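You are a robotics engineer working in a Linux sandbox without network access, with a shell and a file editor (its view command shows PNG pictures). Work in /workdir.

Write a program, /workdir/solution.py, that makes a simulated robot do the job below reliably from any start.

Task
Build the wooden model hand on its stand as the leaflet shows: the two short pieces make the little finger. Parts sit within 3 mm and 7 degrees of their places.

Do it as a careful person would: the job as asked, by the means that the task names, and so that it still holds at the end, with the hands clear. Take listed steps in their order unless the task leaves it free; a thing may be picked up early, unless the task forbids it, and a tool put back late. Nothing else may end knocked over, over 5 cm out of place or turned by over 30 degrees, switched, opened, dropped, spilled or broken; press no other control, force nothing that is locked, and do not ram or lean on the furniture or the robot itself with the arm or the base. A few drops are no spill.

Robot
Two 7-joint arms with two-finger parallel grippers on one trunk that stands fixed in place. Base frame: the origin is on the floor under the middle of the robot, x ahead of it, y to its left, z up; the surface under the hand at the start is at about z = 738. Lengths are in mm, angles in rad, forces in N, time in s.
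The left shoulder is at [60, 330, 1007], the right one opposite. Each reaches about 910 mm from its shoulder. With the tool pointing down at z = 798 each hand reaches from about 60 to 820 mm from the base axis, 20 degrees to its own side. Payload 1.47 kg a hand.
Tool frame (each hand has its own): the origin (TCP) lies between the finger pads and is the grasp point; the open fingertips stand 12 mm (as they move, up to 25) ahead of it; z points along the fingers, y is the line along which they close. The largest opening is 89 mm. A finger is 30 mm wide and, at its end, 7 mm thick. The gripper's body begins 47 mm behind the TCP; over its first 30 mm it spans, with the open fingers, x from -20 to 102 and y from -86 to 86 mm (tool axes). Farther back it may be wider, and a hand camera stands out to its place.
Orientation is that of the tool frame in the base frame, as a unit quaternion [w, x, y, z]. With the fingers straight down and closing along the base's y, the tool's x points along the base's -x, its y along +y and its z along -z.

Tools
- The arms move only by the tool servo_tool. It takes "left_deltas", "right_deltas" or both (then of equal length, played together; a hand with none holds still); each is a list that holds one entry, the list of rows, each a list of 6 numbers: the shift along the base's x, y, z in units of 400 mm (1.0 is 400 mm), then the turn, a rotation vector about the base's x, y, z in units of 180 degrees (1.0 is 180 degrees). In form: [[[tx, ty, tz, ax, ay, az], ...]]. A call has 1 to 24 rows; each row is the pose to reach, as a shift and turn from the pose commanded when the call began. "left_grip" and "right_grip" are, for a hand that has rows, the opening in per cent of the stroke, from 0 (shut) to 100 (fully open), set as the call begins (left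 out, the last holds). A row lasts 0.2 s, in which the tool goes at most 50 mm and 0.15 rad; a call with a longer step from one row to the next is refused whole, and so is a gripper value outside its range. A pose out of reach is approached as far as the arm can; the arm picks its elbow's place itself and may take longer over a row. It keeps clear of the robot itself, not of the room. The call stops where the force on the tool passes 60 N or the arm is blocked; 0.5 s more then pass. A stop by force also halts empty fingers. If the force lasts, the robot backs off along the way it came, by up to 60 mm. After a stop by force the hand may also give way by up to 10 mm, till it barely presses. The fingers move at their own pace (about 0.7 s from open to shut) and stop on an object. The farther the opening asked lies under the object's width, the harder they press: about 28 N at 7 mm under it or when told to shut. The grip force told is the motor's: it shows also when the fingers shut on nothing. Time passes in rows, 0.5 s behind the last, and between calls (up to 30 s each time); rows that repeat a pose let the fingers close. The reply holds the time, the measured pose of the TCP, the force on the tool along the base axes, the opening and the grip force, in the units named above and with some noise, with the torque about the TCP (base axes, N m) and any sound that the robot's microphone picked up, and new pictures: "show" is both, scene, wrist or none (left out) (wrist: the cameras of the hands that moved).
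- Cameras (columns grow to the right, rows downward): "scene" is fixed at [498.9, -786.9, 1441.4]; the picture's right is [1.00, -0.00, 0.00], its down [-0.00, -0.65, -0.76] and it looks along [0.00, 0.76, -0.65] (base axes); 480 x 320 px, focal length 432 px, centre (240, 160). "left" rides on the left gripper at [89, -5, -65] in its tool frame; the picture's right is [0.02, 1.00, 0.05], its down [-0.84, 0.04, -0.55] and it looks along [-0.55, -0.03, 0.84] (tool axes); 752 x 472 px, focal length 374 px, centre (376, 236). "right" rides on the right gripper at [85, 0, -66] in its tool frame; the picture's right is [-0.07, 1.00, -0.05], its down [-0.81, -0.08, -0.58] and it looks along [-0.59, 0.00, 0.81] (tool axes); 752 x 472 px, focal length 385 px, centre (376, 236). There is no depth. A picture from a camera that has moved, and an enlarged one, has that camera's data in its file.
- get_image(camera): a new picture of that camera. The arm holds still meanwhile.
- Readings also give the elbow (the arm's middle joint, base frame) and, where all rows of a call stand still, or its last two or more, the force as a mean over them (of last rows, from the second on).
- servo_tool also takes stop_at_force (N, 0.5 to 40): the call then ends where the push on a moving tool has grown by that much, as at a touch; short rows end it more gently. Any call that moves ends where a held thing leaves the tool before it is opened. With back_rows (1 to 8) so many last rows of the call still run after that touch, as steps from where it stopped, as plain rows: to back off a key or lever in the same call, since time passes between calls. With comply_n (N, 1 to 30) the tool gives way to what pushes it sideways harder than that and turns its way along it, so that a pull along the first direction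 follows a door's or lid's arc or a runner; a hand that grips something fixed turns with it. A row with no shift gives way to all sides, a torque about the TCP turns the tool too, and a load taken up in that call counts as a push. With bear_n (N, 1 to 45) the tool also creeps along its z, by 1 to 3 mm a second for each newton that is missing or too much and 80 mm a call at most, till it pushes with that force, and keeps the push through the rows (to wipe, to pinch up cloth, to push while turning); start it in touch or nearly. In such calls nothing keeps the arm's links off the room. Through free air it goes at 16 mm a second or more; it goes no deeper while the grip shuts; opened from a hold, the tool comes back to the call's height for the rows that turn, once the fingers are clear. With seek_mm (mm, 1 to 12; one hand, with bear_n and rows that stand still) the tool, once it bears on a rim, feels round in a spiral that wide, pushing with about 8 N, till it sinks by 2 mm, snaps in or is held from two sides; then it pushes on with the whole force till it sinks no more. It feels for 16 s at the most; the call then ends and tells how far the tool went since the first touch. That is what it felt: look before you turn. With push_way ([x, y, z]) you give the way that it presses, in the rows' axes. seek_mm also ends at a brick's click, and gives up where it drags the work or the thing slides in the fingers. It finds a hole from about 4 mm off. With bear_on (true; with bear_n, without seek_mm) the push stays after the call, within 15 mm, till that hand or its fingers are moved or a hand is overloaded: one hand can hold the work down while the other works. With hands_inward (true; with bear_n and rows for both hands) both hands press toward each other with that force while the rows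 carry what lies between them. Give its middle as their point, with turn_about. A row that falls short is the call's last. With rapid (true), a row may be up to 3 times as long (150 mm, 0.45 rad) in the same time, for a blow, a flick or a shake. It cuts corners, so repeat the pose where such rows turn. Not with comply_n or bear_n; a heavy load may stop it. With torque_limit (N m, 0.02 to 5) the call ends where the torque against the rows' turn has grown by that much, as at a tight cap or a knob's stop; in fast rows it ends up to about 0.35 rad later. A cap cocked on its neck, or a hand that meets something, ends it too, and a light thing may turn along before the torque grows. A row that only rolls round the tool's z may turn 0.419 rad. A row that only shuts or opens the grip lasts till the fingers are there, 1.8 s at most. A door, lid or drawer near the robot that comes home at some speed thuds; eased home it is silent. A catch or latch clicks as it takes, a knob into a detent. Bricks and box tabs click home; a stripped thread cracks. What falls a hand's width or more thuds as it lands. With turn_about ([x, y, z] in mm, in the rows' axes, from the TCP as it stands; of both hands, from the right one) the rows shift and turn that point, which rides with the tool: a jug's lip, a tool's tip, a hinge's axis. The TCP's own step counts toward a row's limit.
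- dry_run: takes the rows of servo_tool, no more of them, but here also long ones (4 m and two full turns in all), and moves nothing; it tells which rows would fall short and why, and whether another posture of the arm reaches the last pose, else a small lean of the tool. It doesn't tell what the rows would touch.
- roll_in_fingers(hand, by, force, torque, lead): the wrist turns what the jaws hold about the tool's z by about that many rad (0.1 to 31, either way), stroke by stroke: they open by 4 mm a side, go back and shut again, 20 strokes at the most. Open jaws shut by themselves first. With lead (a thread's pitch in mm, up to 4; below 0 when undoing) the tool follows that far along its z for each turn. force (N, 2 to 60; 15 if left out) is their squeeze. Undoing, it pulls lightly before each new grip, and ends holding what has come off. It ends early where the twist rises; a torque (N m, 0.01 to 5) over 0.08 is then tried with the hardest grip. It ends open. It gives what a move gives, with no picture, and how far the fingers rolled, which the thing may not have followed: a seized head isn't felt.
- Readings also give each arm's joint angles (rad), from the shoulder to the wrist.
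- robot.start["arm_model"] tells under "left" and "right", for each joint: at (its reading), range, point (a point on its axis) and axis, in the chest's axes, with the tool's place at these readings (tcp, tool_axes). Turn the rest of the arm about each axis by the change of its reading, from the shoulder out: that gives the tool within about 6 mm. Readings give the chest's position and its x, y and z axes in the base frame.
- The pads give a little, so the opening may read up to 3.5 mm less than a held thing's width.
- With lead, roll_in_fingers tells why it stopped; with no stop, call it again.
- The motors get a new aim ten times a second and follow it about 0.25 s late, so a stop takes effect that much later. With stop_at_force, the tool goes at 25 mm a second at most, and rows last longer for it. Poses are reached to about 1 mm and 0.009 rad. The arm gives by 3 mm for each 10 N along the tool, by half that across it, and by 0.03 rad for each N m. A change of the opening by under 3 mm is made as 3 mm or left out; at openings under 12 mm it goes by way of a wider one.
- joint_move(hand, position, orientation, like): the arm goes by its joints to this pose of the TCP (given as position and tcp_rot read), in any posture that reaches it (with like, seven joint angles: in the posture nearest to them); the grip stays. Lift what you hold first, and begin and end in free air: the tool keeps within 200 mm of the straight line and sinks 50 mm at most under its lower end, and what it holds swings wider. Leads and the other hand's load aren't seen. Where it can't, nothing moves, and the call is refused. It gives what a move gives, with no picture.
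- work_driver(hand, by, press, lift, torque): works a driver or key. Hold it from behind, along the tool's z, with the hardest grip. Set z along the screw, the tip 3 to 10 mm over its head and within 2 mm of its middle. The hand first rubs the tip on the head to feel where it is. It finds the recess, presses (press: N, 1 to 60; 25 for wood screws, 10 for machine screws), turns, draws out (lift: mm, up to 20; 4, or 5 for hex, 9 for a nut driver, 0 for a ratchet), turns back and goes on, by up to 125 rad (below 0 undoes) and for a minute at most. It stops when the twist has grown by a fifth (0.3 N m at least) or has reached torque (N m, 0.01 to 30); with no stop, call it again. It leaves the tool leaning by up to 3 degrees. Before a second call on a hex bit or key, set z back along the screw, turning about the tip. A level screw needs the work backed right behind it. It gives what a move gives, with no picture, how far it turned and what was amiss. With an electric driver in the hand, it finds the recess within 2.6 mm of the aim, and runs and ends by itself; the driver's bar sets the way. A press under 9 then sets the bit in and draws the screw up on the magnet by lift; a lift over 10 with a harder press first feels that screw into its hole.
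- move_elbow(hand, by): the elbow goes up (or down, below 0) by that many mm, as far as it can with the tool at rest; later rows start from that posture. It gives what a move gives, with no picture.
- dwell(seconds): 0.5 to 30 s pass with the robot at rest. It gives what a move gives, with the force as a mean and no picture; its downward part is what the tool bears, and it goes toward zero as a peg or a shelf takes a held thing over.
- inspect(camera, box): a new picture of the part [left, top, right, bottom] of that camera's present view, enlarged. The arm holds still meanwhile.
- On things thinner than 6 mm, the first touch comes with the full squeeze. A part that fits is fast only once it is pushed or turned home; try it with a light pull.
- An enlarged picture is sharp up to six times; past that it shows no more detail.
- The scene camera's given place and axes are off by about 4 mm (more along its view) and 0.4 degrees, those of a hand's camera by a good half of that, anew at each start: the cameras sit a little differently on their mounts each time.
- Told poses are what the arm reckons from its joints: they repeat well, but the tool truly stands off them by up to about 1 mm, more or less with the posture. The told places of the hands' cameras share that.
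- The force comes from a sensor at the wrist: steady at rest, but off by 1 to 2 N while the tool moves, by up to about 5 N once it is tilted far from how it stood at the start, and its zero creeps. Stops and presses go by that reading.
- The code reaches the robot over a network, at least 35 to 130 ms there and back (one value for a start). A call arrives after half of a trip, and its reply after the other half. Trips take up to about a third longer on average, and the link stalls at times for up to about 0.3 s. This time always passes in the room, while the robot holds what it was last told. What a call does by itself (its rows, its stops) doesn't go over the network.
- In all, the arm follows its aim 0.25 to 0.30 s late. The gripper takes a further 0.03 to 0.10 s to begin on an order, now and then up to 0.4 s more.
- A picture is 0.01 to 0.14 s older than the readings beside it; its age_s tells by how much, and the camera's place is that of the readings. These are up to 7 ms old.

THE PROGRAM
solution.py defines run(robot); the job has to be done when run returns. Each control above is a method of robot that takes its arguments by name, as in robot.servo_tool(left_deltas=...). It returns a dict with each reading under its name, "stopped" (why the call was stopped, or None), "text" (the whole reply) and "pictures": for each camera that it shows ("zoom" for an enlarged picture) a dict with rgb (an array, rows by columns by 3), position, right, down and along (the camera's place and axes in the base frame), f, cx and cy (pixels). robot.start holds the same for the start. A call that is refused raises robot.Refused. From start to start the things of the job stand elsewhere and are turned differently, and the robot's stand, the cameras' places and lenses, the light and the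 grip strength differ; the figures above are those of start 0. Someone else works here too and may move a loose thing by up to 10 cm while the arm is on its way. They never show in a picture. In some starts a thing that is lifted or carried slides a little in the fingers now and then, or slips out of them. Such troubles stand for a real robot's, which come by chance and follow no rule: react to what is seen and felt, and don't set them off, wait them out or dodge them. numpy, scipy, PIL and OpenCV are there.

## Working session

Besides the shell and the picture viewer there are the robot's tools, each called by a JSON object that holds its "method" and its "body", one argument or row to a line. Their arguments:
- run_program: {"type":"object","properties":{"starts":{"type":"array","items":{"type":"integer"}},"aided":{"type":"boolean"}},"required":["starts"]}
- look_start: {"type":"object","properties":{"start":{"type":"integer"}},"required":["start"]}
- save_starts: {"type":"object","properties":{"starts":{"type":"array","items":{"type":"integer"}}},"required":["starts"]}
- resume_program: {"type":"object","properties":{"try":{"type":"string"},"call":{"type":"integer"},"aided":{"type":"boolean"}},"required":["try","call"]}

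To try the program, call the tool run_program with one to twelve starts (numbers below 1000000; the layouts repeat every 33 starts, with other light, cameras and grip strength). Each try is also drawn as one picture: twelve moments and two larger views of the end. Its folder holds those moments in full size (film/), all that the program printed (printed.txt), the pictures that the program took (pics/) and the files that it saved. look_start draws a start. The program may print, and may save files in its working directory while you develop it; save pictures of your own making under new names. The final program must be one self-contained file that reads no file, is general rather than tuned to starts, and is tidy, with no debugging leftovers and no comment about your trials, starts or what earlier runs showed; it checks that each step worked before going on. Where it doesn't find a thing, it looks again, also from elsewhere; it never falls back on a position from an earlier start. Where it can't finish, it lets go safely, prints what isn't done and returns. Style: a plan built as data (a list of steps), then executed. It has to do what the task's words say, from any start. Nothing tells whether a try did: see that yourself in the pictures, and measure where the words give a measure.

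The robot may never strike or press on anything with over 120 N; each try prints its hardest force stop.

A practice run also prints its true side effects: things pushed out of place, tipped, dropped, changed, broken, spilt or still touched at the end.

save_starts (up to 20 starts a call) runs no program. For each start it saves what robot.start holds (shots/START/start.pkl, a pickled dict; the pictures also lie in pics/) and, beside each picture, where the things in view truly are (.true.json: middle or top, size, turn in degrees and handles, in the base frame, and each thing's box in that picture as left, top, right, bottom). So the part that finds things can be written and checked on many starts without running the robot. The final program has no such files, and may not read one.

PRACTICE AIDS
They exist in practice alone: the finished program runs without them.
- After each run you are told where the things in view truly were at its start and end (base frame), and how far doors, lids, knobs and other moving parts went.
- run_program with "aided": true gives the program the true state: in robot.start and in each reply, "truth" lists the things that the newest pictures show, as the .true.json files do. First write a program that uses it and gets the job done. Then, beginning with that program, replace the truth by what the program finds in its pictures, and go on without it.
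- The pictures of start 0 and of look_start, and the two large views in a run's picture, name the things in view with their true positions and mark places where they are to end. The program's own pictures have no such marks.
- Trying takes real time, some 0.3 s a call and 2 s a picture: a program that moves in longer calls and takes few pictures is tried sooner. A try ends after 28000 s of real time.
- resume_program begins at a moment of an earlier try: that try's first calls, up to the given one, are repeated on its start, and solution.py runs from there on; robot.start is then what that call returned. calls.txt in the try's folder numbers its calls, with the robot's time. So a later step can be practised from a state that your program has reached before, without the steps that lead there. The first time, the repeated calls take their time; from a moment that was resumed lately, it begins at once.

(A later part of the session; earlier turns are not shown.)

```bash
cd /workdir && cat src/h_builder.py
```

```text
# ---------------------------------------------------------------- building

ACTIONS_PER_STEP = 30
ELBOW_ROOM = 150.0

# Where a part is tried, around the place at which its pin is seen (its own axes).
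PROBES = [np.eye(4), *(shift(2.2 * spin[:3, 1]) for spin in spins(6))]


class BadGrip(Setback):
    """The held part has to be put down and taken anew."""


def aligned(part, seat, keyed):
    """The part's pose on the seat that needs the least turning."""
    if keyed:
        return seat if part.pose[:3, 0] @ seat[:3, 0] > 0 else seat @ turn(np.pi * Z)
    axis, upright = part.pose[:3, 2], seat[:3, 2]
    return nudged(part.pose, seat[:3, 3] - part.pose[:3, 3], unit(np.cross(axis, upright)) * angle(axis, upright))


def misfit(pose, goal, up):
    """How far a pose lies beside the goal, above it and turned from it."""
    move, rotvec = between(goal, pose)
    return np.linalg.norm(np.cross(move, up)), move @ up, np.linalg.norm(rotvec)


def far_apart(pose, planned, leeway=1.0):
    move, rotvec = between(pose, planned)
    return np.linalg.norm(move) > 5 * leeway or np.linalg.norm(rotvec) > 0.12 * leeway


class Builder(Bench):
    """Carries out the steps of the plan."""

    def undone(self):
        names = [step.name for step in (PLAN[0], *self.hand.built)] if self.hand else []
        return [step for step in PLAN if step.name not in names]

    def loaded_arm(self):
        return next((arm for arm in self.arms.values() if arm.held), None)

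    def on_table(self, part):
        return part.pose[2, 3] < self.table + 40

    def execute(self):
        """Works on the first step that is not done; after a setback, it takes stock anew."""
        actions, stale = Counter(), True
        while self.undone():
            step, arm = self.undone()[0], self.loaded_arm()
            actions[step.name] += 1
            if actions[step.name] == 1:
                for each in self.arms.values():
                    each.shunned.clear()
            if actions[step.name] > ACTIONS_PER_STEP:
                return
            try:
                if stale:
                    self.take_stock(step)
                    stale = False
                elif arm:
                    self.deliver(arm, step)
                else:
                    move = self.choose(step)
                    (self.pick if move.grip.width else self.push)(move)
                if not self.undone():
                    self.review()
            except Setback as setback:
                print(f"{step.name}: {setback}")
                stale = True

    def take_stock(self, step):
        """Finds out where everything is, and what of the hand is built."""
        survey = self.find_stand()
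        self.loose = [part for part in self.loose if self.on_table(part) and part not in self.mistakes]
        if self.hand and step.kind in PIECES:
            self.review()
            piece = self.locate(Part(step.kind, self.hand.seat(step, self.scale)))
            if piece.support > SURE:
                self.note(piece, step)
            self.park()
        wanted = [other.kind for other in self.undone()]
        if self.loaded_arm():
            wanted.remove(self.loaded_arm().held.kind)
        self.find_loose(survey, wanted)

    def access(self, part, options, least, clouds=(), grips=None):
        rooms = {arm: self.room(arm, part, clouds=clouds) for arm in self.arms.values()}
        return Access(rooms, part, grips or grips_on(part.kind, self.scale), options, least)

    def source(self, part, *clouds):
        return self.access(part, places(part.kind, part.pose), 1.5, clouds)

    def shut_in(self, pose):
        """The loose pieces that a hand built in this pose would keep the fingers from."""
        for part in self.loose:
            if part.kind in PIECES and distance(pose, part.pose) < ELBOW_ROOM:
                last = max(index for index, step in enumerate(PLAN) if step.kind == part.kind)
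                hand = padded(Part("palm", pose, PLAN[1:last]).points(SKIN, self.scale), 3)
                if not self.source(part, hand).possible():
                    yield part

    def goal(self, part, step):
        """Where the step's part may be put. The hand's camera sees most from the free side."""
        seat = self.base.seat(step, self.scale)
        if self.hand:
            options = places(step.kind, seat, 0.0 if step.kind == "thumb" else 0.4)
        else:
            options = [Place(0.5 + 0.5 * pose[:2, 0] @ unit(pose[:2, 3]) + 5 * len(list(self.shut_in(pose))), pose, Z)
                       for pose in (seat, seat @ turn(np.pi * Z))]
        return self.access(part, options, 0.8)

    def table_places(self, part, poses):
        """The free places on the table at which the part has room in one of these poses."""
        room = self.room(self.arms["left"], part)
        for spot, pose in itertools.product(self.spots, poses):
            if room.gap(shift(spot + 12 * Z) @ pose, [(self.scale * BOX[part.kind], 0)]) > 8:
                yield self.access(part, places(part.kind, shift(spot) @ pose), 2.0)

    def rests(self, part, goal):
        """Places on the table from which the part can go on to the goal, or else out of the way."""
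        standing = None
        for rest in self.table_places(part, spins(1 if part.kind in PIECES else 6)):
            if rest.move_to(goal) if goal else distance(rest.options[0].pose, self.stand.pose) > ELBOW_ROOM:
                standing = standing or rest
                yield rest
        if standing and not part.upright:
            lying = self.table_places(part, lying_poses(part.kind, self.scale, 6))
            yield from (rest for rest in lying if rest.move_to(standing) or goal and rest.move_to(goal))

    def pushes(self, part):
        """Moves that push a lying part over the mat to where it can be gripped, even if it turns."""
        room, box = self.room(self.arms["left"], part), [(self.scale * BOX[part.kind], 0)]
        for length, spin in itertools.product((50, 90, 130), spins(12)):
            way = length * spin[:3, 0]
            ends = [nudged(part.pose, way, yaw * Z, part.middle(self.scale)) for yaw in (0, np.pi / 2)]
            path = (nudged(part.pose, share * way + 3 * Z) for share in np.linspace(0.1, 1, 10))
            if (cells_at(self.inland, ends[0][None, :2, 3]) and all(room.gap(pose, box) > -3 for pose in path)
                    and all(self.access(part, places(part.kind, end), 1.5).possible() for end in ends)):
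                access = self.access(part, [Place(0, part.pose, way / LIFT)], 2.0,
                                     grips=pushers(part, unit(way), self.scale))
                yield access.move_to(access)

    def onward(self, parts, step):
        """The best move for one of these parts: to the step's seat, else to a handier place; or None."""
        goal = self.goal(parts[0], step)
        sources = list(filter(Access.possible, map(self.source, parts)))
        moves = list(filter(None, (source.move_to(goal) for source in sources)))
        detours = (source.move_to(rest) for source in sources for rest in self.rests(source.part, goal))
        return min(moves, key=lambda move: move.cost) if moves else first(detours)

    def choose(self, step):
        """Plans the step's next move; a piece that is in the way is set aside first."""
        parts = [part for part in self.loose if part.kind == step.kind]
        if not parts:
            raise Setback(f"no {step.kind} is in sight")
        awkward = [part for part in parts if not (part.upright and self.on_table(part))]
        groups = (awkward, [part for part in parts if part not in awkward])
        move = first(self.onward(group, step) for group in groups if group)
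        if move:
            in_the_way = () if self.hand else self.shut_in(move.give.place.pose)
        else:
            in_the_way = [other for other in self.loose if any(0 < distance(other.pose, part.pose) < 80 for part in parts)]
        move = first(source.move_to(rest) for source in map(self.source, in_the_way)
                     for rest in self.rests(source.part, None)) or move
        move = move or first(push for part in parts if not part.upright for push in self.pushes(part))
        if not move:
            raise Setback(f"no grip on the {step.kind} is in reach")
        return move

    def identify(self, arm, part):
        """Measures a loose part from close by, and makes sure that it is of its kind."""
        views = self.close_ups(*part.sphere(self.scale), arm)
        around = [other for other in self.parts() if other is not part]
        fit([part], views, freedom(part), (8, 6, 4, 2.5, 1.5, 1), around)
        rivals = [Part(kind, part.pose) for kind in PIECES if part.kind in PIECES]
        if not part.upright:
            rivals = [Part(rival.kind, part.pose @ shift(self.scale * HEIGHT[part.kind] / 2 * Z) @ turn(flip * X)
                           @ shift(-self.scale * HEIGHT[rival.kind] / 2 * Z)) for rival in rivals for flip in (0, np.pi)]
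        for rival in rivals:
            fit([rival], views, freedom(rival), (4, 2, 1, 1), around)
        best = max([part, *rivals], key=lambda rival: rival.support)
        if best.support < SEEN or best.kind != part.kind:
            self.mistakes.append(part)
            raise Setback(f"what was taken for the {part.kind} does not look like it from close by")
        part.pose = best.pose

    def pick(self, move):
        """Takes the part and lifts it, unless it turns out to lie elsewhere than planned."""
        _, part, arm, grip, take, _ = move
        part.pose = take.place.pose
        arm.set_opening(grip.width + SPARE)
        self.visit(arm, take.empty)
        self.check_unmoved()
        self.identify(arm, part)
        if far_apart(part.pose, take.place.pose):
            return
        hover = arm.pose
        try:
            arm.slide(part.pose @ grip.tool @ shift((10 - BACK_OFF) * Z))
            if arm.slide(part.pose @ grip.tool, 5, force=8):
                raise Setback(f"the hand met something on its way to the {part.kind}")
            views = self.close_up(arm.name, *part.sphere(self.scale))
            seen = part.copy()
            fit([seen], views, freedom(part), around=[other for other in self.parts() if other is not part])
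            if seen.missing:
                raise Setback(f"the {part.kind} is not between the fingers")
            aside = carry(inverse(arm.pose), (seen if seen.support > SEEN else part).middle(self.scale))[1]
            if abs(aside) > 0.7 and part.kind in PIECES:
                arm.slide(arm.pose @ shift(np.clip(aside, -4, 4) * Y))
            arm.set_opening(0)
            if not -4.5 < arm.opening - grip.width < 2:
                arm.set_opening(grip.width + SPARE)
                raise Setback(f"the fingers did not close on the {part.kind}")
        except Setback:
            arm.slide(hover)
            raise
        self.loose.remove(part)
        arm.hold(seen if seen.support > SURE else part, grip.width)
        arm.servo([(height * take.place.up, np.zeros(3)) for height in (2, 5, 9, 14, 22, 35, 50, 65, LIFT)])

    def push(self, move):
        """Pushes the part into the open; where it ends up has to be seen."""
        arm, tool = move.arm, move.take.tool
        arm.set_opening(0)
        self.visit(arm, move.take.empty)
        self.check_unmoved()
        hover = arm.pose
        if not arm.slide(tool, 5, force=6):
            arm.slide(nudged(tool, LIFT * move.take.place.up), 3, force=6)
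            arm.slide(tool)
        arm.slide(hover)
        raise Setback(f"the {move.part.kind} had to be pushed into the open")

    def deliver(self, arm, step):
        """Puts the held part on its seat, or else on the table."""
        room = self.room(arm)
        goal = self.goal(arm.held, step) if arm.held.kind == step.kind else None
        try:
            for access in filter(None, itertools.chain([goal], self.rests(arm.held, goal))):
                reach = room.best_reach(arm, arm.grip, access.options, 0.1)
                if reach:
                    self.put(arm, reach, step if access is goal else None)
                    return
            raise BadGrip(f"no place for the {arm.held.kind} is in reach in this grip")
        except BadGrip:
            self.let_go(arm)
            raise

    def measure(self, arm, parts, point, radius):
        """Copies of the held part and its base, fitted to close-ups; the part may have slid."""
        views = self.close_ups(point, radius, arm)
        around = [part for part in self.parts() if part not in parts]

        def fitted(spread, slid=0, swung=0):
            tries = [part.copy() for part in parts]
            tries[0].pose = nudged(tries[0].pose, -slid * Z, swung * arm.pose[:3, 1], carry(arm.pose, 12 * Z))
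            fit(tries, views, [spread, MOUNTED][:len(parts)], (7, 5, 3.5, 2.5, 1.5, 1, 1), around)
            return tries

        steady = fitted(STEADY)
        if steady[0].support > SURE + 0.08:
            return steady
        slid = max((fitted(SLID, *start) for start in itertools.product((0, 8, 16), (0, 0.3, -0.3))),
                   key=lambda tries: tries[0].evidence)
        better = slid[0].support > max(steady[0].support + 0.06, 0.55) and slid[0].evidence > steady[0].evidence
        return slid if better else steady

    def sight(self, arm, reach, step, closely=False):
        """Measures the held part against what it goes onto; returns the pose that it is to reach."""
        held, base = arm.held, self.base
        parts = [held, base] if step else [held]
        low, high = reach.place.pose[:3, 3], held.middle(self.scale)
        point, radius = (low + high) / 2, 30 + np.linalg.norm(high - low) / 2
        found = self.measure(arm, parts, point, radius)
        unsure = min(part.support for part in found) < SURE or far_apart(found[0].pose, held.pose, 0.3)
        if (closely or unsure and found[-1].support > 0.2) and self.watch(self.other(arm), low + 20 * Z, reach[3:]):
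            found = self.measure(arm, parts, point, radius)
        if step and found[1].support < SEEN:
            raise Setback(f"the {base.kind} is no longer where it was")
        if found[0].missing:
            raise BadGrip(f"the {held.kind} does not sit in the fingers as it did")
        for part, fitted in zip(parts, found):
            part.pose = fitted.pose
        arm.hold(held, arm.grip.width)
        return aligned(held, base.seat(step, self.scale) if step else reach.place.pose, held.kind not in PIECES)

    def put(self, arm, reach, step):
        """Sets the held part on the step's seat or on the table, unless the reach has to be planned anew."""
        held = arm.held
        self.visit(arm, reach.loaded)
        goal = self.sight(arm, reach, step)
        goal = None if far_apart(goal @ arm.grip.tool, reach.tool) else self.set_down(arm, reach, step, goal)
        if goal is None:
            return
        arm.held = None
        arm.set_opening(arm.grip.width + SPARE)
        arm.servo([(-back * arm.pose[:3, 2], np.zeros(3)) for back in (3, 8, 16, 28, 42, 60, BACK_OFF)])
        if step:
            part = self.locate(Part(held.kind, goal), arm)
            if part.support < SEEN:
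                raise Setback(f"the {held.kind} is not on its seat")
            self.note(part, step)
        else:
            self.loose.append(Part(held.kind, goal))

    def set_down(self, arm, reach, step, goal):
        """Lines the held part up just over its pin and presses it home.

        Returns where it is then, or None if that takes another reach than the planned one.
        """
        up, presses, home = reach.place.up, 0, False
        pin = self.scale * (0 if not step else PEG_LENGTH if self.hand else TENON_LENGTH)
        hover = nudged(goal, (LIFT - 8) * up) @ arm.grip.tool
        try:
            arm.slide(hover)
            for count in range(7):
                if arm.slide(nudged(goal, (pin + 4) * up) @ arm.grip.tool, 5, force=7):
                    arm.slide(nudged(arm.pose, 10 * up), 5)
                goal = self.sight(arm, reach, step, presses > 0)
                if far_apart(goal @ arm.grip.tool, reach.tool, 2):
                    return None
                aside, above, turned = misfit(arm.held.pose, goal, up)
                if aside < 1.0 + 0.3 * count and turned < 0.03 + 0.01 * count and above < pin + 9:
                    probes = PROBES if presses and pin else PROBES[:1]
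                    home = any(self.press_home(arm, goal @ probe, up, pin) for probe in probes)
                    if home:
                        return goal
                    presses += 1
                if presses == 3:
                    break
            raise BadGrip(f"the {arm.held.kind} does not go onto its place in this grip")
        finally:
            if not home:
                arm.slide(nudged(arm.pose, misfit(hover, arm.pose, up)[1] * up), 10)

    def press_home(self, arm, goal, up, pin):
        """Lowers the held part onto its pin and tells if it is home; if not, it is lifted clear again."""
        def gap():
            return misfit(arm.held.pose, goal, up)[1]

        def lower(height, force):
            aside = goal[:3, 3] + gap() * up - arm.held.pose[:3, 3]
            depths = np.linspace(0, gap() - height, int(np.clip((gap() - height) / 1.8, 0, 19)) + 3)
            arm.servo([(aside - depth * up, np.zeros(3)) for depth in (0, *depths)], stop_at_force=force)

        lower(pin + 2, 4)
        lower(-2, 7 if pin else 3)
        if 1.5 < gap() < pin - 4:
            arm.slide(nudged(arm.pose, -(gap() + 6) * up), 2, force=12)
        if gap() < (0.4 * pin or 6):
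            return True
        arm.slide(nudged(arm.pose, max(pin + 4 - gap(), 4) * up), 4)
        return False

    def locate(self, part, arm=None):
        """A copy of a part that should be on the stand or the hand, fitted to close-ups."""
        base = self.base

        def fitted():
            found = [part.copy(), base.copy()]
            views = self.close_ups(part.pose[:3, 3], 20 + HEIGHT[part.kind], arm)
            fit(found, views, [RELEASED, MOUNTED], (4, 2.5, 1.5, 1, 1), set(self.parts()) - {base})
            return found

        found = fitted()
        unsure = found[0].support < SURE or far_apart(found[0].pose, part.pose, 0.5)
        if arm and unsure and self.watch(self.other(arm), part.middle(self.scale), [arm.joints]):
            found = fitted()
        if found[1].support > SEEN:
            base.pose = found[1].pose
        return found[0]

    def note(self, part, step):
        """Counts a part as built if it sits on the step's seat, and else as loose."""
        move, rotvec = between(part.pose, aligned(part, self.base.seat(step, self.scale), False))
        if np.linalg.norm(move) > 3 or np.linalg.norm(rotvec) > np.radians(7):
            self.loose.append(part)
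        elif self.hand:
            self.hand.built.append(step)
        else:
            self.hand = part

    def let_go(self, arm):
        """Lowers the held part onto a free spot till it touches, and opens the fingers."""
        lowest = arm.held.points(SKIN, self.scale)[:, 2].min()
        self.visited(arm, (nudged(arm.pose, spot + 70 * Z - [*arm.pose[:2, 3], lowest], yaw * Z)
                           for spot in self.spots for yaw in (0, 0.8, -0.8)))
        arm.slide(nudged(arm.pose, (self.table - arm.pose[2, 3]) * Z), 5, force=4)
        arm.held = None
        arm.set_opening(arm.grip.width + SPARE)
        arm.slide(arm.pose @ shift(-40 * Z), 10)
        arm.slide(nudged(arm.pose, LIFT * Z))

    def review(self):
        """With the hands clear, strikes from the built pieces those whose places show empty."""
        self.park()
        point = carry(self.hand.pose, 100 * Z)
        for arm in sorted(self.arms.values(), key=lambda arm: -arm.side * point[1]):
            if not arm.held and self.watch(arm, point):
                views = self.close_up(arm.name, point, 95)
                self.hand.built = [step for step in self.hand.built
                                   if not self.gone(Part(step.kind, self.hand.seat(step, self.scale)), views)]
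                return

    def leave(self):
        """Lets go of anything still held, and takes the hands away."""
        try:
            if self.loaded_arm():
                self.let_go(self.loaded_arm())
            self.park()
        except Setback as setback:
            print(setback)


def run(robot):
    builder = Builder(robot)
    builder.execute()
    builder.leave()
    undone = [step.name for step in builder.undone()]
    print("Not done: " + ", ".join(undone) if undone else "The hand is built.")
```

```bash
cd /workdir && cat src/a_geometry.py src/b_shapes.py src/d_arms.py
```

```text
"""Builds the wooden model hand on its stand.

The parts are found by fitting their outlines to pictures from several sides.
Grasps and paths are searched with a model of the arms and of what stands on
the table. Lengths are in mm, angles in rad; a pose is a 4 x 4 matrix.
"""
import contextlib
import functools
import itertools
from collections import Counter, namedtuple

import cv2
import numpy as np
from scipy import ndimage
from scipy.sparse.csgraph import dijkstra
from scipy.spatial import ConvexHull
from scipy.spatial.transform import Rotation

# ---------------------------------------------------------------- geometry

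X, Y, Z = np.eye(3)


def first(candidates):
    """The first candidate that is not empty, or None."""
    return next(filter(None, candidates), None)


def unit(v):
    return v / np.maximum(np.linalg.norm(v, axis=-1, keepdims=True), 1e-9)


def shift(v):
    pose = np.eye(4)
    pose[:3, 3] = v
    return pose


def turn(rotvec):
    pose = np.eye(4)
    pose[:3, :3] = cv2.Rodrigues(np.array(rotvec, float))[0]
    return pose


def inverse(pose):
    return np.linalg.inv(pose)


def carry(pose, points):
    return np.asarray(points, float) @ pose[:3, :3].T + pose[:3, 3]


def nudged(pose, move, rotvec=(0, 0, 0), about=None):
    """The pose turned about a point (its origin by default) and moved, in base axes."""
    about = pose[:3, 3] if about is None else about
    return shift(about + move) @ turn(rotvec) @ shift(-about) @ pose


def between(a, b):
    """The shift and the rotation vector that lead from pose a to pose b."""
    return b[:3, 3] - a[:3, 3], Rotation.from_matrix(b[:3, :3] @ a[:3, :3].T).as_rotvec()


def distance(a, b):
    return float(np.linalg.norm(b[:3, 3] - a[:3, 3]))


def angle(u, v):
    return float(np.arccos(np.clip(unit(u) @ unit(v), -1, 1)))


def heading(v):
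    return float(np.arctan2(v[1], v[0]))


def corners(low, high):
    return np.array(list(itertools.product(*zip(low, high))), float)


def lattice(low, high, step):
    axes = [np.arange(np.floor(a / step), np.ceil(b / step) + 1) * step for a, b in zip(low, high)]
    return np.stack(np.meshgrid(*axes, indexing="ij"), -1).reshape(-1, len(axes))


# ------------------------------------------------------ shapes of the parts
# Every part is a union of convex solids, at the kit's nominal size, with its
# origin in the middle of its underside. The true size is measured as a factor.

Solid = namedtuple("Solid", "points look")


def loft(sections, power=2.0, count=40):
    """Points of oval sections, each given as (half width, half depth, height)."""
    a = np.linspace(0, 2 * np.pi, count, endpoint=False)
    c, s = (np.sign(v) * np.abs(v) ** (2 / power) for v in (np.cos(a), np.sin(a)))
    return np.vstack([np.c_[w * c, d * s, np.full(count, z)] for w, d, z in sections])


def turned(profile, place=np.eye(4), look="wood"):
    return Solid(carry(place, loft([(r, r, z) for r, z in profile])), look)


PEG_LENGTH = 11.5
TENON_LENGTH = 16.0


def peg(place):
    return turned([(2.9, 0), (2.9, 10.2), (1.7, PEG_LENGTH)], place, "peg")


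def ball(r):
    return turned([(r - 2.35, 0), (r - 1.05, 2), (r - 0.45, 4.2), (r - 1.2, 8)])


def joint(r, length):
    body = [(r - 0.3, 8), (r, 9.2), (0.94 * r, length - 1.2), (0.82 * r, length)]
    return [ball(r), turned(body), peg(shift(length * Z))]


def fingertip(r, waist, length):
    lower = [(r - 0.3, 8), (r, 9.2), (0.945 * r, waist - 1), (0.87 * r, waist)]
    ring = [(0.9 * r, waist), (0.875 * r, waist + 2), (0.825 * r, waist + 5)]
    upper = [(0.885 * r, waist + 5), (0.92 * r, waist + 6), (0.82 * r, length - 0.34 * r),
             (0.68 * r, length - 0.11 * r), (0.4 * r, length)]
    return [ball(r), turned(lower), turned(ring), turned(upper)]


SEATS = {
    "wrist": shift([0, 0, 46.2]),
    "thumb": shift([-50, 0, 36.6]) @ turn(-np.radians(35) * Y),
    "index": shift([-33, 0, 78.5]),
    "middle": shift([-11, 0, 83.5]),
    "ring": shift([11, 0, 79.5]),
    "little": shift([32.5, 0, 73.5]),
    "long joint": shift([0, 0, 35.4]),
    "short joint": shift([0, 0, 23.5]),
}
FINGERS = ("index", "middle", "ring", "little")


def palm():
    body = [(21.1, 12.6, 0), (23.8, 14.9, 2), (32.7, 16.7, 18), (40, 16, 36),
            (43.7, 13.5, 60), (42.8, 11.6, 70), (40.5, 9.3, 72)]
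    root = [(7.1, -30), (12.6, -18), (11.8, -1.5), (10.7, 0)]
    knuckle = [(10.3, -12), (9.5, -0.9), (8.2, 0)]
    solids = [Solid(loft(body, 3.4), "wood"), turned(root, SEATS["thumb"]), peg(SEATS["thumb"])]
    for finger in FINGERS:
        solids += [turned(knuckle, SEATS[finger]), peg(SEATS[finger])]
    return solids


def stand():
    tenon = np.vstack([corners([-11.15, -5.1, 46], [11.15, 5.1, 61.3]),
                       corners([-9.9, -4, 46], [9.9, 4, 62.2])])
    return [turned([(52.5, 0), (55, 2.5), (55, 12.8), (53.9, 15.1)], look="dark"),
            turned([(24.4, 16), (20.8, 34.9), (17, 37)]),
            turned([(16, 37), (19, 42), (18.2, 44.6), (17.4, 46.2)]),
            Solid(tenon, "tenon")]


SHAPES = {
    "stand": stand(),
    "palm": palm(),
    "thumb": fingertip(11.5, 28.5, 56),
    "long joint": joint(9.3, 35.4),
    "short joint": joint(8.1, 23.5),
    "long tip": fingertip(8.6, 24.8, 49.1),
    "short tip": fingertip(7.5, 18.5, 36.2),
}
HEIGHT = {kind: max(s.points[:, 2].max() for s in solids) for kind, solids in SHAPES.items()}
RADIUS = {kind: max(s.points[:, 1].max() for s in solids) for kind, solids in SHAPES.items()}


def sampled(solids, step=2.5):
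    """Points on a shape's skin, and a few in its wood and in the air around it."""
    points = np.vstack([solid.points for solid in solids])
    grid = lattice(points.min(0) - 9, points.max(0) + 9, step)
    height, normal = np.full(len(grid), np.inf), np.zeros_like(grid)
    wooden = np.zeros(len(grid), bool)
    for solid in solids:
        faces = ConvexHull(solid.points).equations
        near = np.flatnonzero(np.all((grid > solid.points.min(0) - 9)
                                     & (grid < solid.points.max(0) + 9), 1))
        over = np.float32(grid[near]) @ np.float32(faces[:, :3].T) + np.float32(faces[:, 3])
        closer = over.max(1) < height[near]
        height[near[closer]] = over.max(1)[closer]
        normal[near[closer]] = faces[over.argmax(1)[closer], :3]
        wooden[near[closer]] = solid.look != "dark"
    shell = np.abs(height) < 0.5 * step
    some = np.random.default_rng(0).permutation
    return (grid[shell] - height[shell, None] * normal[shell],
            some(grid[wooden & (height < -1)])[:150],
            some(grid[wooden & (height > 4) & (height < 9)])[:200])


SKIN, INSIDE, AROUND = (dict(zip(SHAPES, clouds)) for clouds in zip(*map(sampled, SHAPES.values())))
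AROUND["stand"] = AROUND["stand"][AROUND["stand"][:, 2] < 36]  # the palm may be on it
BOX = {kind: np.array([[skin.min(0), skin.max(0)]]) for kind, skin in SKIN.items()}
PIECES = ("thumb", "long joint", "short joint", "long tip", "short tip")


class Part:
    """A part of the kit where it is believed to be, with the pieces that are built onto it."""

    def __init__(self, kind, pose, built=()):
        self.kind = kind
        self.pose = pose
        self.built = list(built)
        self.support = self.evidence = self.merit = 0.0

    @property
    def upright(self):
        return self.pose[2, 2] > 0.7

    @property
    def missing(self):
        """Whether the pictures show its outline's place, but not the outline."""
        return self.support < 0.28 and self.evidence < -8

    def copy(self):
        return Part(self.kind, self.pose, self.built)

    def members(self):
        return [(self.kind, np.eye(4))] + [(step.kind, step.seat) for step in self.built]

    def solids(self, scale):
        """Its solids in the base frame, without the pegs that pieces cover."""
        taken = np.array([carry(step.seat, 7 * Z) for step in self.built]).reshape(-1, 3)
        solids = [(carry(seat, points), look) for kind, seat in self.members() for points, look in SHAPES[kind]]
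        return [Solid(carry(self.pose, scale * points), look) for points, look in solids
                if look != "peg" or np.all(np.linalg.norm(taken - points.mean(0), axis=1) > 2)]

    def points(self, clouds, scale):
        return np.vstack([carry(self.pose, scale * carry(seat, clouds[kind]))
                          for kind, seat in self.members()])

    def middle(self, scale):
        return carry(self.pose, HEIGHT[self.kind] * scale / 2 * Z)

    def sphere(self, scale):
        """The middle and the radius of what a close-up of it should show."""
        return self.middle(scale), 15 + 0.6 * HEIGHT[self.kind]

    def seat(self, step, scale):
        """The pose in which the step's part sits on this one."""
        return self.pose @ shift((scale - 1) * step.seat[:3, 3]) @ step.seat


# ---------------------------------------------------------------- the plan

Step = namedtuple("Step", "name kind seat")

PLAN = [
    Step("palm", "palm", SEATS["wrist"]),
    Step("thumb", "thumb", SEATS["thumb"]),
    Step("index finger's joint", "long joint", SEATS["index"]),
    Step("middle finger's joint", "long joint", SEATS["middle"]),
    Step("ring finger's joint", "long joint", SEATS["ring"]),
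    Step("little finger's joint", "short joint", SEATS["little"]),
    Step("index finger's tip", "long tip", SEATS["index"] @ SEATS["long joint"]),
    Step("middle finger's tip", "long tip", SEATS["middle"] @ SEATS["long joint"]),
    Step("ring finger's tip", "long tip", SEATS["ring"] @ SEATS["long joint"]),
    Step("little finger's tip", "short tip", SEATS["little"] @ SEATS["short joint"]),
]


# ----------------------------------------------------- shape of the gripper

def finger_reach(opening):
    """How far the fingertips stand ahead of the TCP."""
    return np.sqrt(55.0 ** 2 - (opening / 2 - 8.7) ** 2) - 30.0


def finger_boxes(opening):
    """Pads, ribs and links of both fingers as (low, high) corners in the tool frame."""
    y, tip = opening / 2, finger_reach(opening)
    one = np.array([
        [[-15.5, y, tip - 40], [15.5, y + 7, tip]],
        [[-8, y + 2, tip - 50], [8, y + 14, tip - 9]],
        [[-15, min(y + 4, 20), -50], [15, y + 17, tip - 40]],
        [[-7, y + 14, -50], [7, y + 30, tip - 45]],
    ])
    other = one.copy()
    other[:, :, 1] = -one[:, ::-1, 1]
    return np.stack([one, other], 1).reshape(-1, 2, 3)


BODY_BOXES = np.array([
    [[-22, -52, -85], [22, 52, -47]],
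    [[-37, -52, -160], [37, 52, -85]],
    [[-58, -18, -122], [-32, 18, -84]],
    [[70, -21, -104], [114, 21, -60]],
    [[30, -15, -135], [95, 15, -90]],
    [[-45, -45, -260], [45, 45, -160]],
], float)


@functools.lru_cache
def hand_boxes(opening):
    wide = opening / 2 + 42
    return np.vstack([finger_boxes(opening), [[[-10, -wide, -88], [10, wide, -42]]], BODY_BOXES])


# -------------------------------------------------------------------- arms

STROKE = 88.7
EASY_POSTURE = np.array([0, 0, 0, 1.7, 0, 1.3, 0])
SKEW = np.cross(np.eye(3)[:, None], -np.eye(3))

# A grip's tool pose is given in the frame of the part.
Grip = namedtuple("Grip", "cost tool width")


class Setback(Exception):
    """A step did not go as planned; it may be tried anew."""


class Link:
    """The robot's controls and its latest readings."""

    def __init__(self, robot):
        self.robot = robot
        self.readings = robot.start

    def call(self, control, **arguments):
        try:
            reply = getattr(self.robot, control)(**arguments)
        except self.robot.Refused as refusal:
            raise Setback(f"{control} was refused: {refusal}") from None
        if "left_position" in reply:
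            self.readings = reply
        return reply


class Arm:
    """One arm: its readings, its kinematics and its plain moves."""

    def __init__(self, link, name):
        self.link, self.name = link, name
        start = link.robot.start
        model = start["arm_model"][name]
        chest = np.array(start["chest position"], float)
        self.zero = np.array(model["at"])
        self.limits = np.array(model["range"]) + [0.12, -0.12]
        self.limits[3] = [0.72, 2.75]
        self.points = np.array(model["point"]) + chest
        self.axes = unit(np.array(model["axis"], float))
        self.skews = np.einsum("ji,ikl->jkl", self.axes, SKEW)
        self.tool = shift(model["tcp"] + chest)
        self.tool[:3, :3] = Rotation.from_matrix(np.array(model["tool_axes"]).T).as_matrix()
        self.shoulder = self.points[0]
        self.side = np.sign(self.shoulder[1])
        self.mount = inverse(self.pose) @ camera_pose(start["pictures"][name])
        self.held = None
        self.grip = None
        self.shunned, self.trail = [], []

    @property
    def pose(self):
        w, x, y, z = self.link.readings[f"{self.name}_tcp_rot"]
        pose = shift(self.link.readings[f"{self.name}_position"])
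        pose[:3, :3] = Rotation.from_quat([x, y, z, w]).as_matrix()
        return pose

    @property
    def joints(self):
        return np.array(self.link.readings[f"{self.name}_joint angles"], float)

    @property
    def opening(self):
        return self.link.readings[f"{self.name}_opening"]

    def frames(self, joints):
        """The tool's pose, and a point and the axis of each joint."""
        a = (joints - self.zero)[:, None, None]
        turns = np.eye(3) + np.sin(a) * self.skews + (1 - np.cos(a)) * (self.skews @ self.skews)
        chain = np.tile(np.eye(4), (7, 1, 1))
        chain[:, :3, :3] = turns
        chain[:, :3, 3] = self.points - np.einsum("jkl,jl->jk", turns, self.points)
        for j in range(1, 7):
            chain[j] = chain[j - 1] @ chain[j]
        points = np.einsum("jkl,jl->jk", chain[:, :3, :3], self.points) + chain[:, :3, 3]
        return chain[6] @ self.tool, points, np.einsum("jkl,jl->jk", chain[:, :3, :3], self.axes)

    def skeleton(self, joints):
        """Points along the middle of the links, from the shoulder to the flange."""
        tool, points, _ = self.frames(joints)
        knots = [points[0], points[3], points[4], carry(tool, -250 * Z), carry(tool, -200 * Z)]
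        return np.vstack([np.linspace(a, b, n) for a, b, n in zip(knots, knots[1:], (6, 8, 3, 2))])

    def hulls(self):
        """Convex solids that enclose the arm as it stands, each with a margin."""
        hand = [(carry(self.pose, corners(*box)), 1.0 if i < 2 else 3.0)
                for i, box in enumerate(hand_boxes(self.opening))]
        bones = self.skeleton(self.joints)
        return hand + [(bones[i:i + 2], 62.0) for i in range(len(bones) - 1)]

    def beyond_grip(self, points, eye):
        """Whether the points lie on the far side of what the fingers hold, as seen from the eye."""
        side = carry(inverse(self.pose), eye)[1]
        return abs(side) > 60 and np.all(carry(inverse(self.pose), points)[:, 1] * side < 0)

    def strain(self, tools):
        """A quick cost of one or many poses, from how far the arm stretches and the wrist rolls."""
        x, z, tcp = (tools[..., :3, column] for column in (0, 2, 3))
        out = tcp - 247 * z - self.shoulder
        across = unit(out - np.sum(out * z, -1, keepdims=True) * z)
        stretch = np.linalg.norm(out - 76 * across, axis=-1)
        roll = np.arccos(np.clip(np.sum(unit(across + 0.5 * Z) * x, -1), -1, 1))
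        return np.where(stretch > 640, np.inf, (np.maximum(stretch - 540, 0) / 70) ** 2 + 0.15 * roll ** 2)

    def slope(self, joints, goal):
        """How the tool's pose changes with the joints, and how far it is from the goal."""
        tool, points, axes = self.frames(joints)
        move, rotvec = between(tool, goal)
        return np.vstack([np.cross(axes, tool[:3, 3] - points).T / 300, axes.T]), np.r_[move / 300, rotvec]

    def posture(self, goal):
        """Joint angles for this pose with the elbow up, or None."""
        hand = carry(goal, [[0, 0, 20], [100, 0, -80], [0, 0, -200]]) - self.shoulder
        if np.isinf(self.strain(goal)) or np.hypot(*hand.T[:2]).min() < 150:
            return None
        rest = EASY_POSTURE.copy()
        rest[0] = self.axes[0, 2] * heading(carry(goal, -247 * Z) - self.shoulder)
        joints = rest.copy()
        weights = np.array([0.3, 0, 0.6, 0, 0.15, 0, 0])
        for count in range(40):
            slope, error = self.slope(joints, goal)
            if count > 10 and np.abs(error).max() < 3e-4:
                joints[6] = (joints[6] + np.pi) % (2 * np.pi) - np.pi
                inside = np.all((joints > self.limits[:, 0]) & (joints < self.limits[:, 1]))
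                nimble = np.linalg.svd(slope, compute_uv=False)[-1] > 0.11
                shunned = any(np.abs(joints - other).max() < 0.4 for other in self.shunned)
                return joints if inside and nimble and not shunned else None
            solver = np.linalg.solve(slope @ slope.T + 1e-4 * np.eye(6), slope).T
            ease = weights * (rest - joints) * (count < 10)
            step = solver @ (error - slope @ ease) + ease
            joints += step * min(1, 0.6 / max(np.abs(step).max(), 1e-9))
            joints[3] = max(joints[3], 0.55)
        return None

    def withdrawn(self, joints, height, pull):
        """The nearest posture that has the TCP at least this high, and so much nearer to the trunk."""
        goal = self.frames(joints)[0]
        goal[:3, 3] = [*goal[:2, 3] - pull * unit(goal[:2, 3]), max(goal[2, 3], height)]
        for _ in range(6):
            slope, error = self.slope(joints, goal)
            step = slope.T @ np.linalg.solve(slope @ slope.T + 0.003 * np.eye(6), error)
            joints = np.clip(joints + 0.8 * step, *self.limits.T)
        return joints

    def aimed(self, eye, target, roll=0.0):
        """The tool's pose that has the camera look from the eye at the target."""
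        along = unit(target - eye)
        right = unit(np.cross(along, Z + 0.5 * X))
        pose = shift(eye)
        pose[:3, :3] = np.array([right, np.cross(along, right), along]).T
        return pose @ turn(roll * Z) @ inverse(self.mount)

    def lookouts(self, eye, target):
        away = unit((eye - self.shoulder) * [1, 1, 0])
        return (self.aimed(eye + out * away, target, roll) for out in (0, 40, -40, 90, -100) for roll in (0, 0.8, -0.8))

    def hold(self, part, width):
        self.held, self.grip = part, Grip(0, inverse(part.pose) @ self.pose, width)

    def moved(self, reply):
        """Carries the held part's pose along, and notices if it is gone."""
        if self.held:
            self.held.pose = self.pose @ inverse(self.grip.tool)
            if self.opening < 1.2:
                part, self.held = self.held, None
                raise Setback(f"the {part.kind} is no longer in the fingers")
        return reply["stopped"]

    def servo(self, rows, **options):
        rows = [[float(v) for v in np.r_[move / 400, rotvec / np.pi]] for move, rotvec in rows]
        return self.moved(self.link.call("servo_tool", **{f"{self.name}_deltas": [rows]}, **options))

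    def slide(self, goal, pace=20.0, force=None):
        """Goes straight to the goal, by pace mm a row; returns why it stopped, if it did."""
        move, rotvec = between(self.pose, goal)
        if np.linalg.norm(rotvec) < 0.009:
            rotvec = np.zeros(3)
        count = int(np.clip(np.ceil(max(np.linalg.norm(move) / pace,
                                        np.linalg.norm(rotvec) / 0.1)), 1, 23))
        shares = [*np.arange(1, count + 1) / count, 1.0]
        options = {"stop_at_force": force} if force else {}
        return self.servo([(move * s, rotvec * s) for s in shares], **options)

    def set_opening(self, width):
        percent = float(np.clip(100 * width / STROKE, 0, 100))
        self.servo([(np.zeros(3), np.zeros(3))] * 3, **{f"{self.name}_grip": percent})

    def swing(self, joints, halvings=2):
        """Goes by the joints to this posture, in shorter legs if the robot refuses a long one."""
        goal = self.frames(joints)[0]
        x, y, z, w = Rotation.from_matrix(goal[:3, :3]).as_quat().tolist()
        self.trail = [*self.trail[-5:], self.joints, joints]
        try:
            reply = self.link.call("joint_move", hand=self.name, position=goal[:3, 3].tolist(),
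                                   orientation=[w, x, y, z], like=joints.tolist())
        except Setback:
            if not halvings:
                raise
            self.swing((self.joints + joints) / 2, halvings - 1)
            self.swing(joints, halvings - 1)
            return
        stopped = self.moved(reply)
        if distance(self.pose, goal) > 10:
            raise Setback(f"the {self.name} arm fell short: {stopped}")
```

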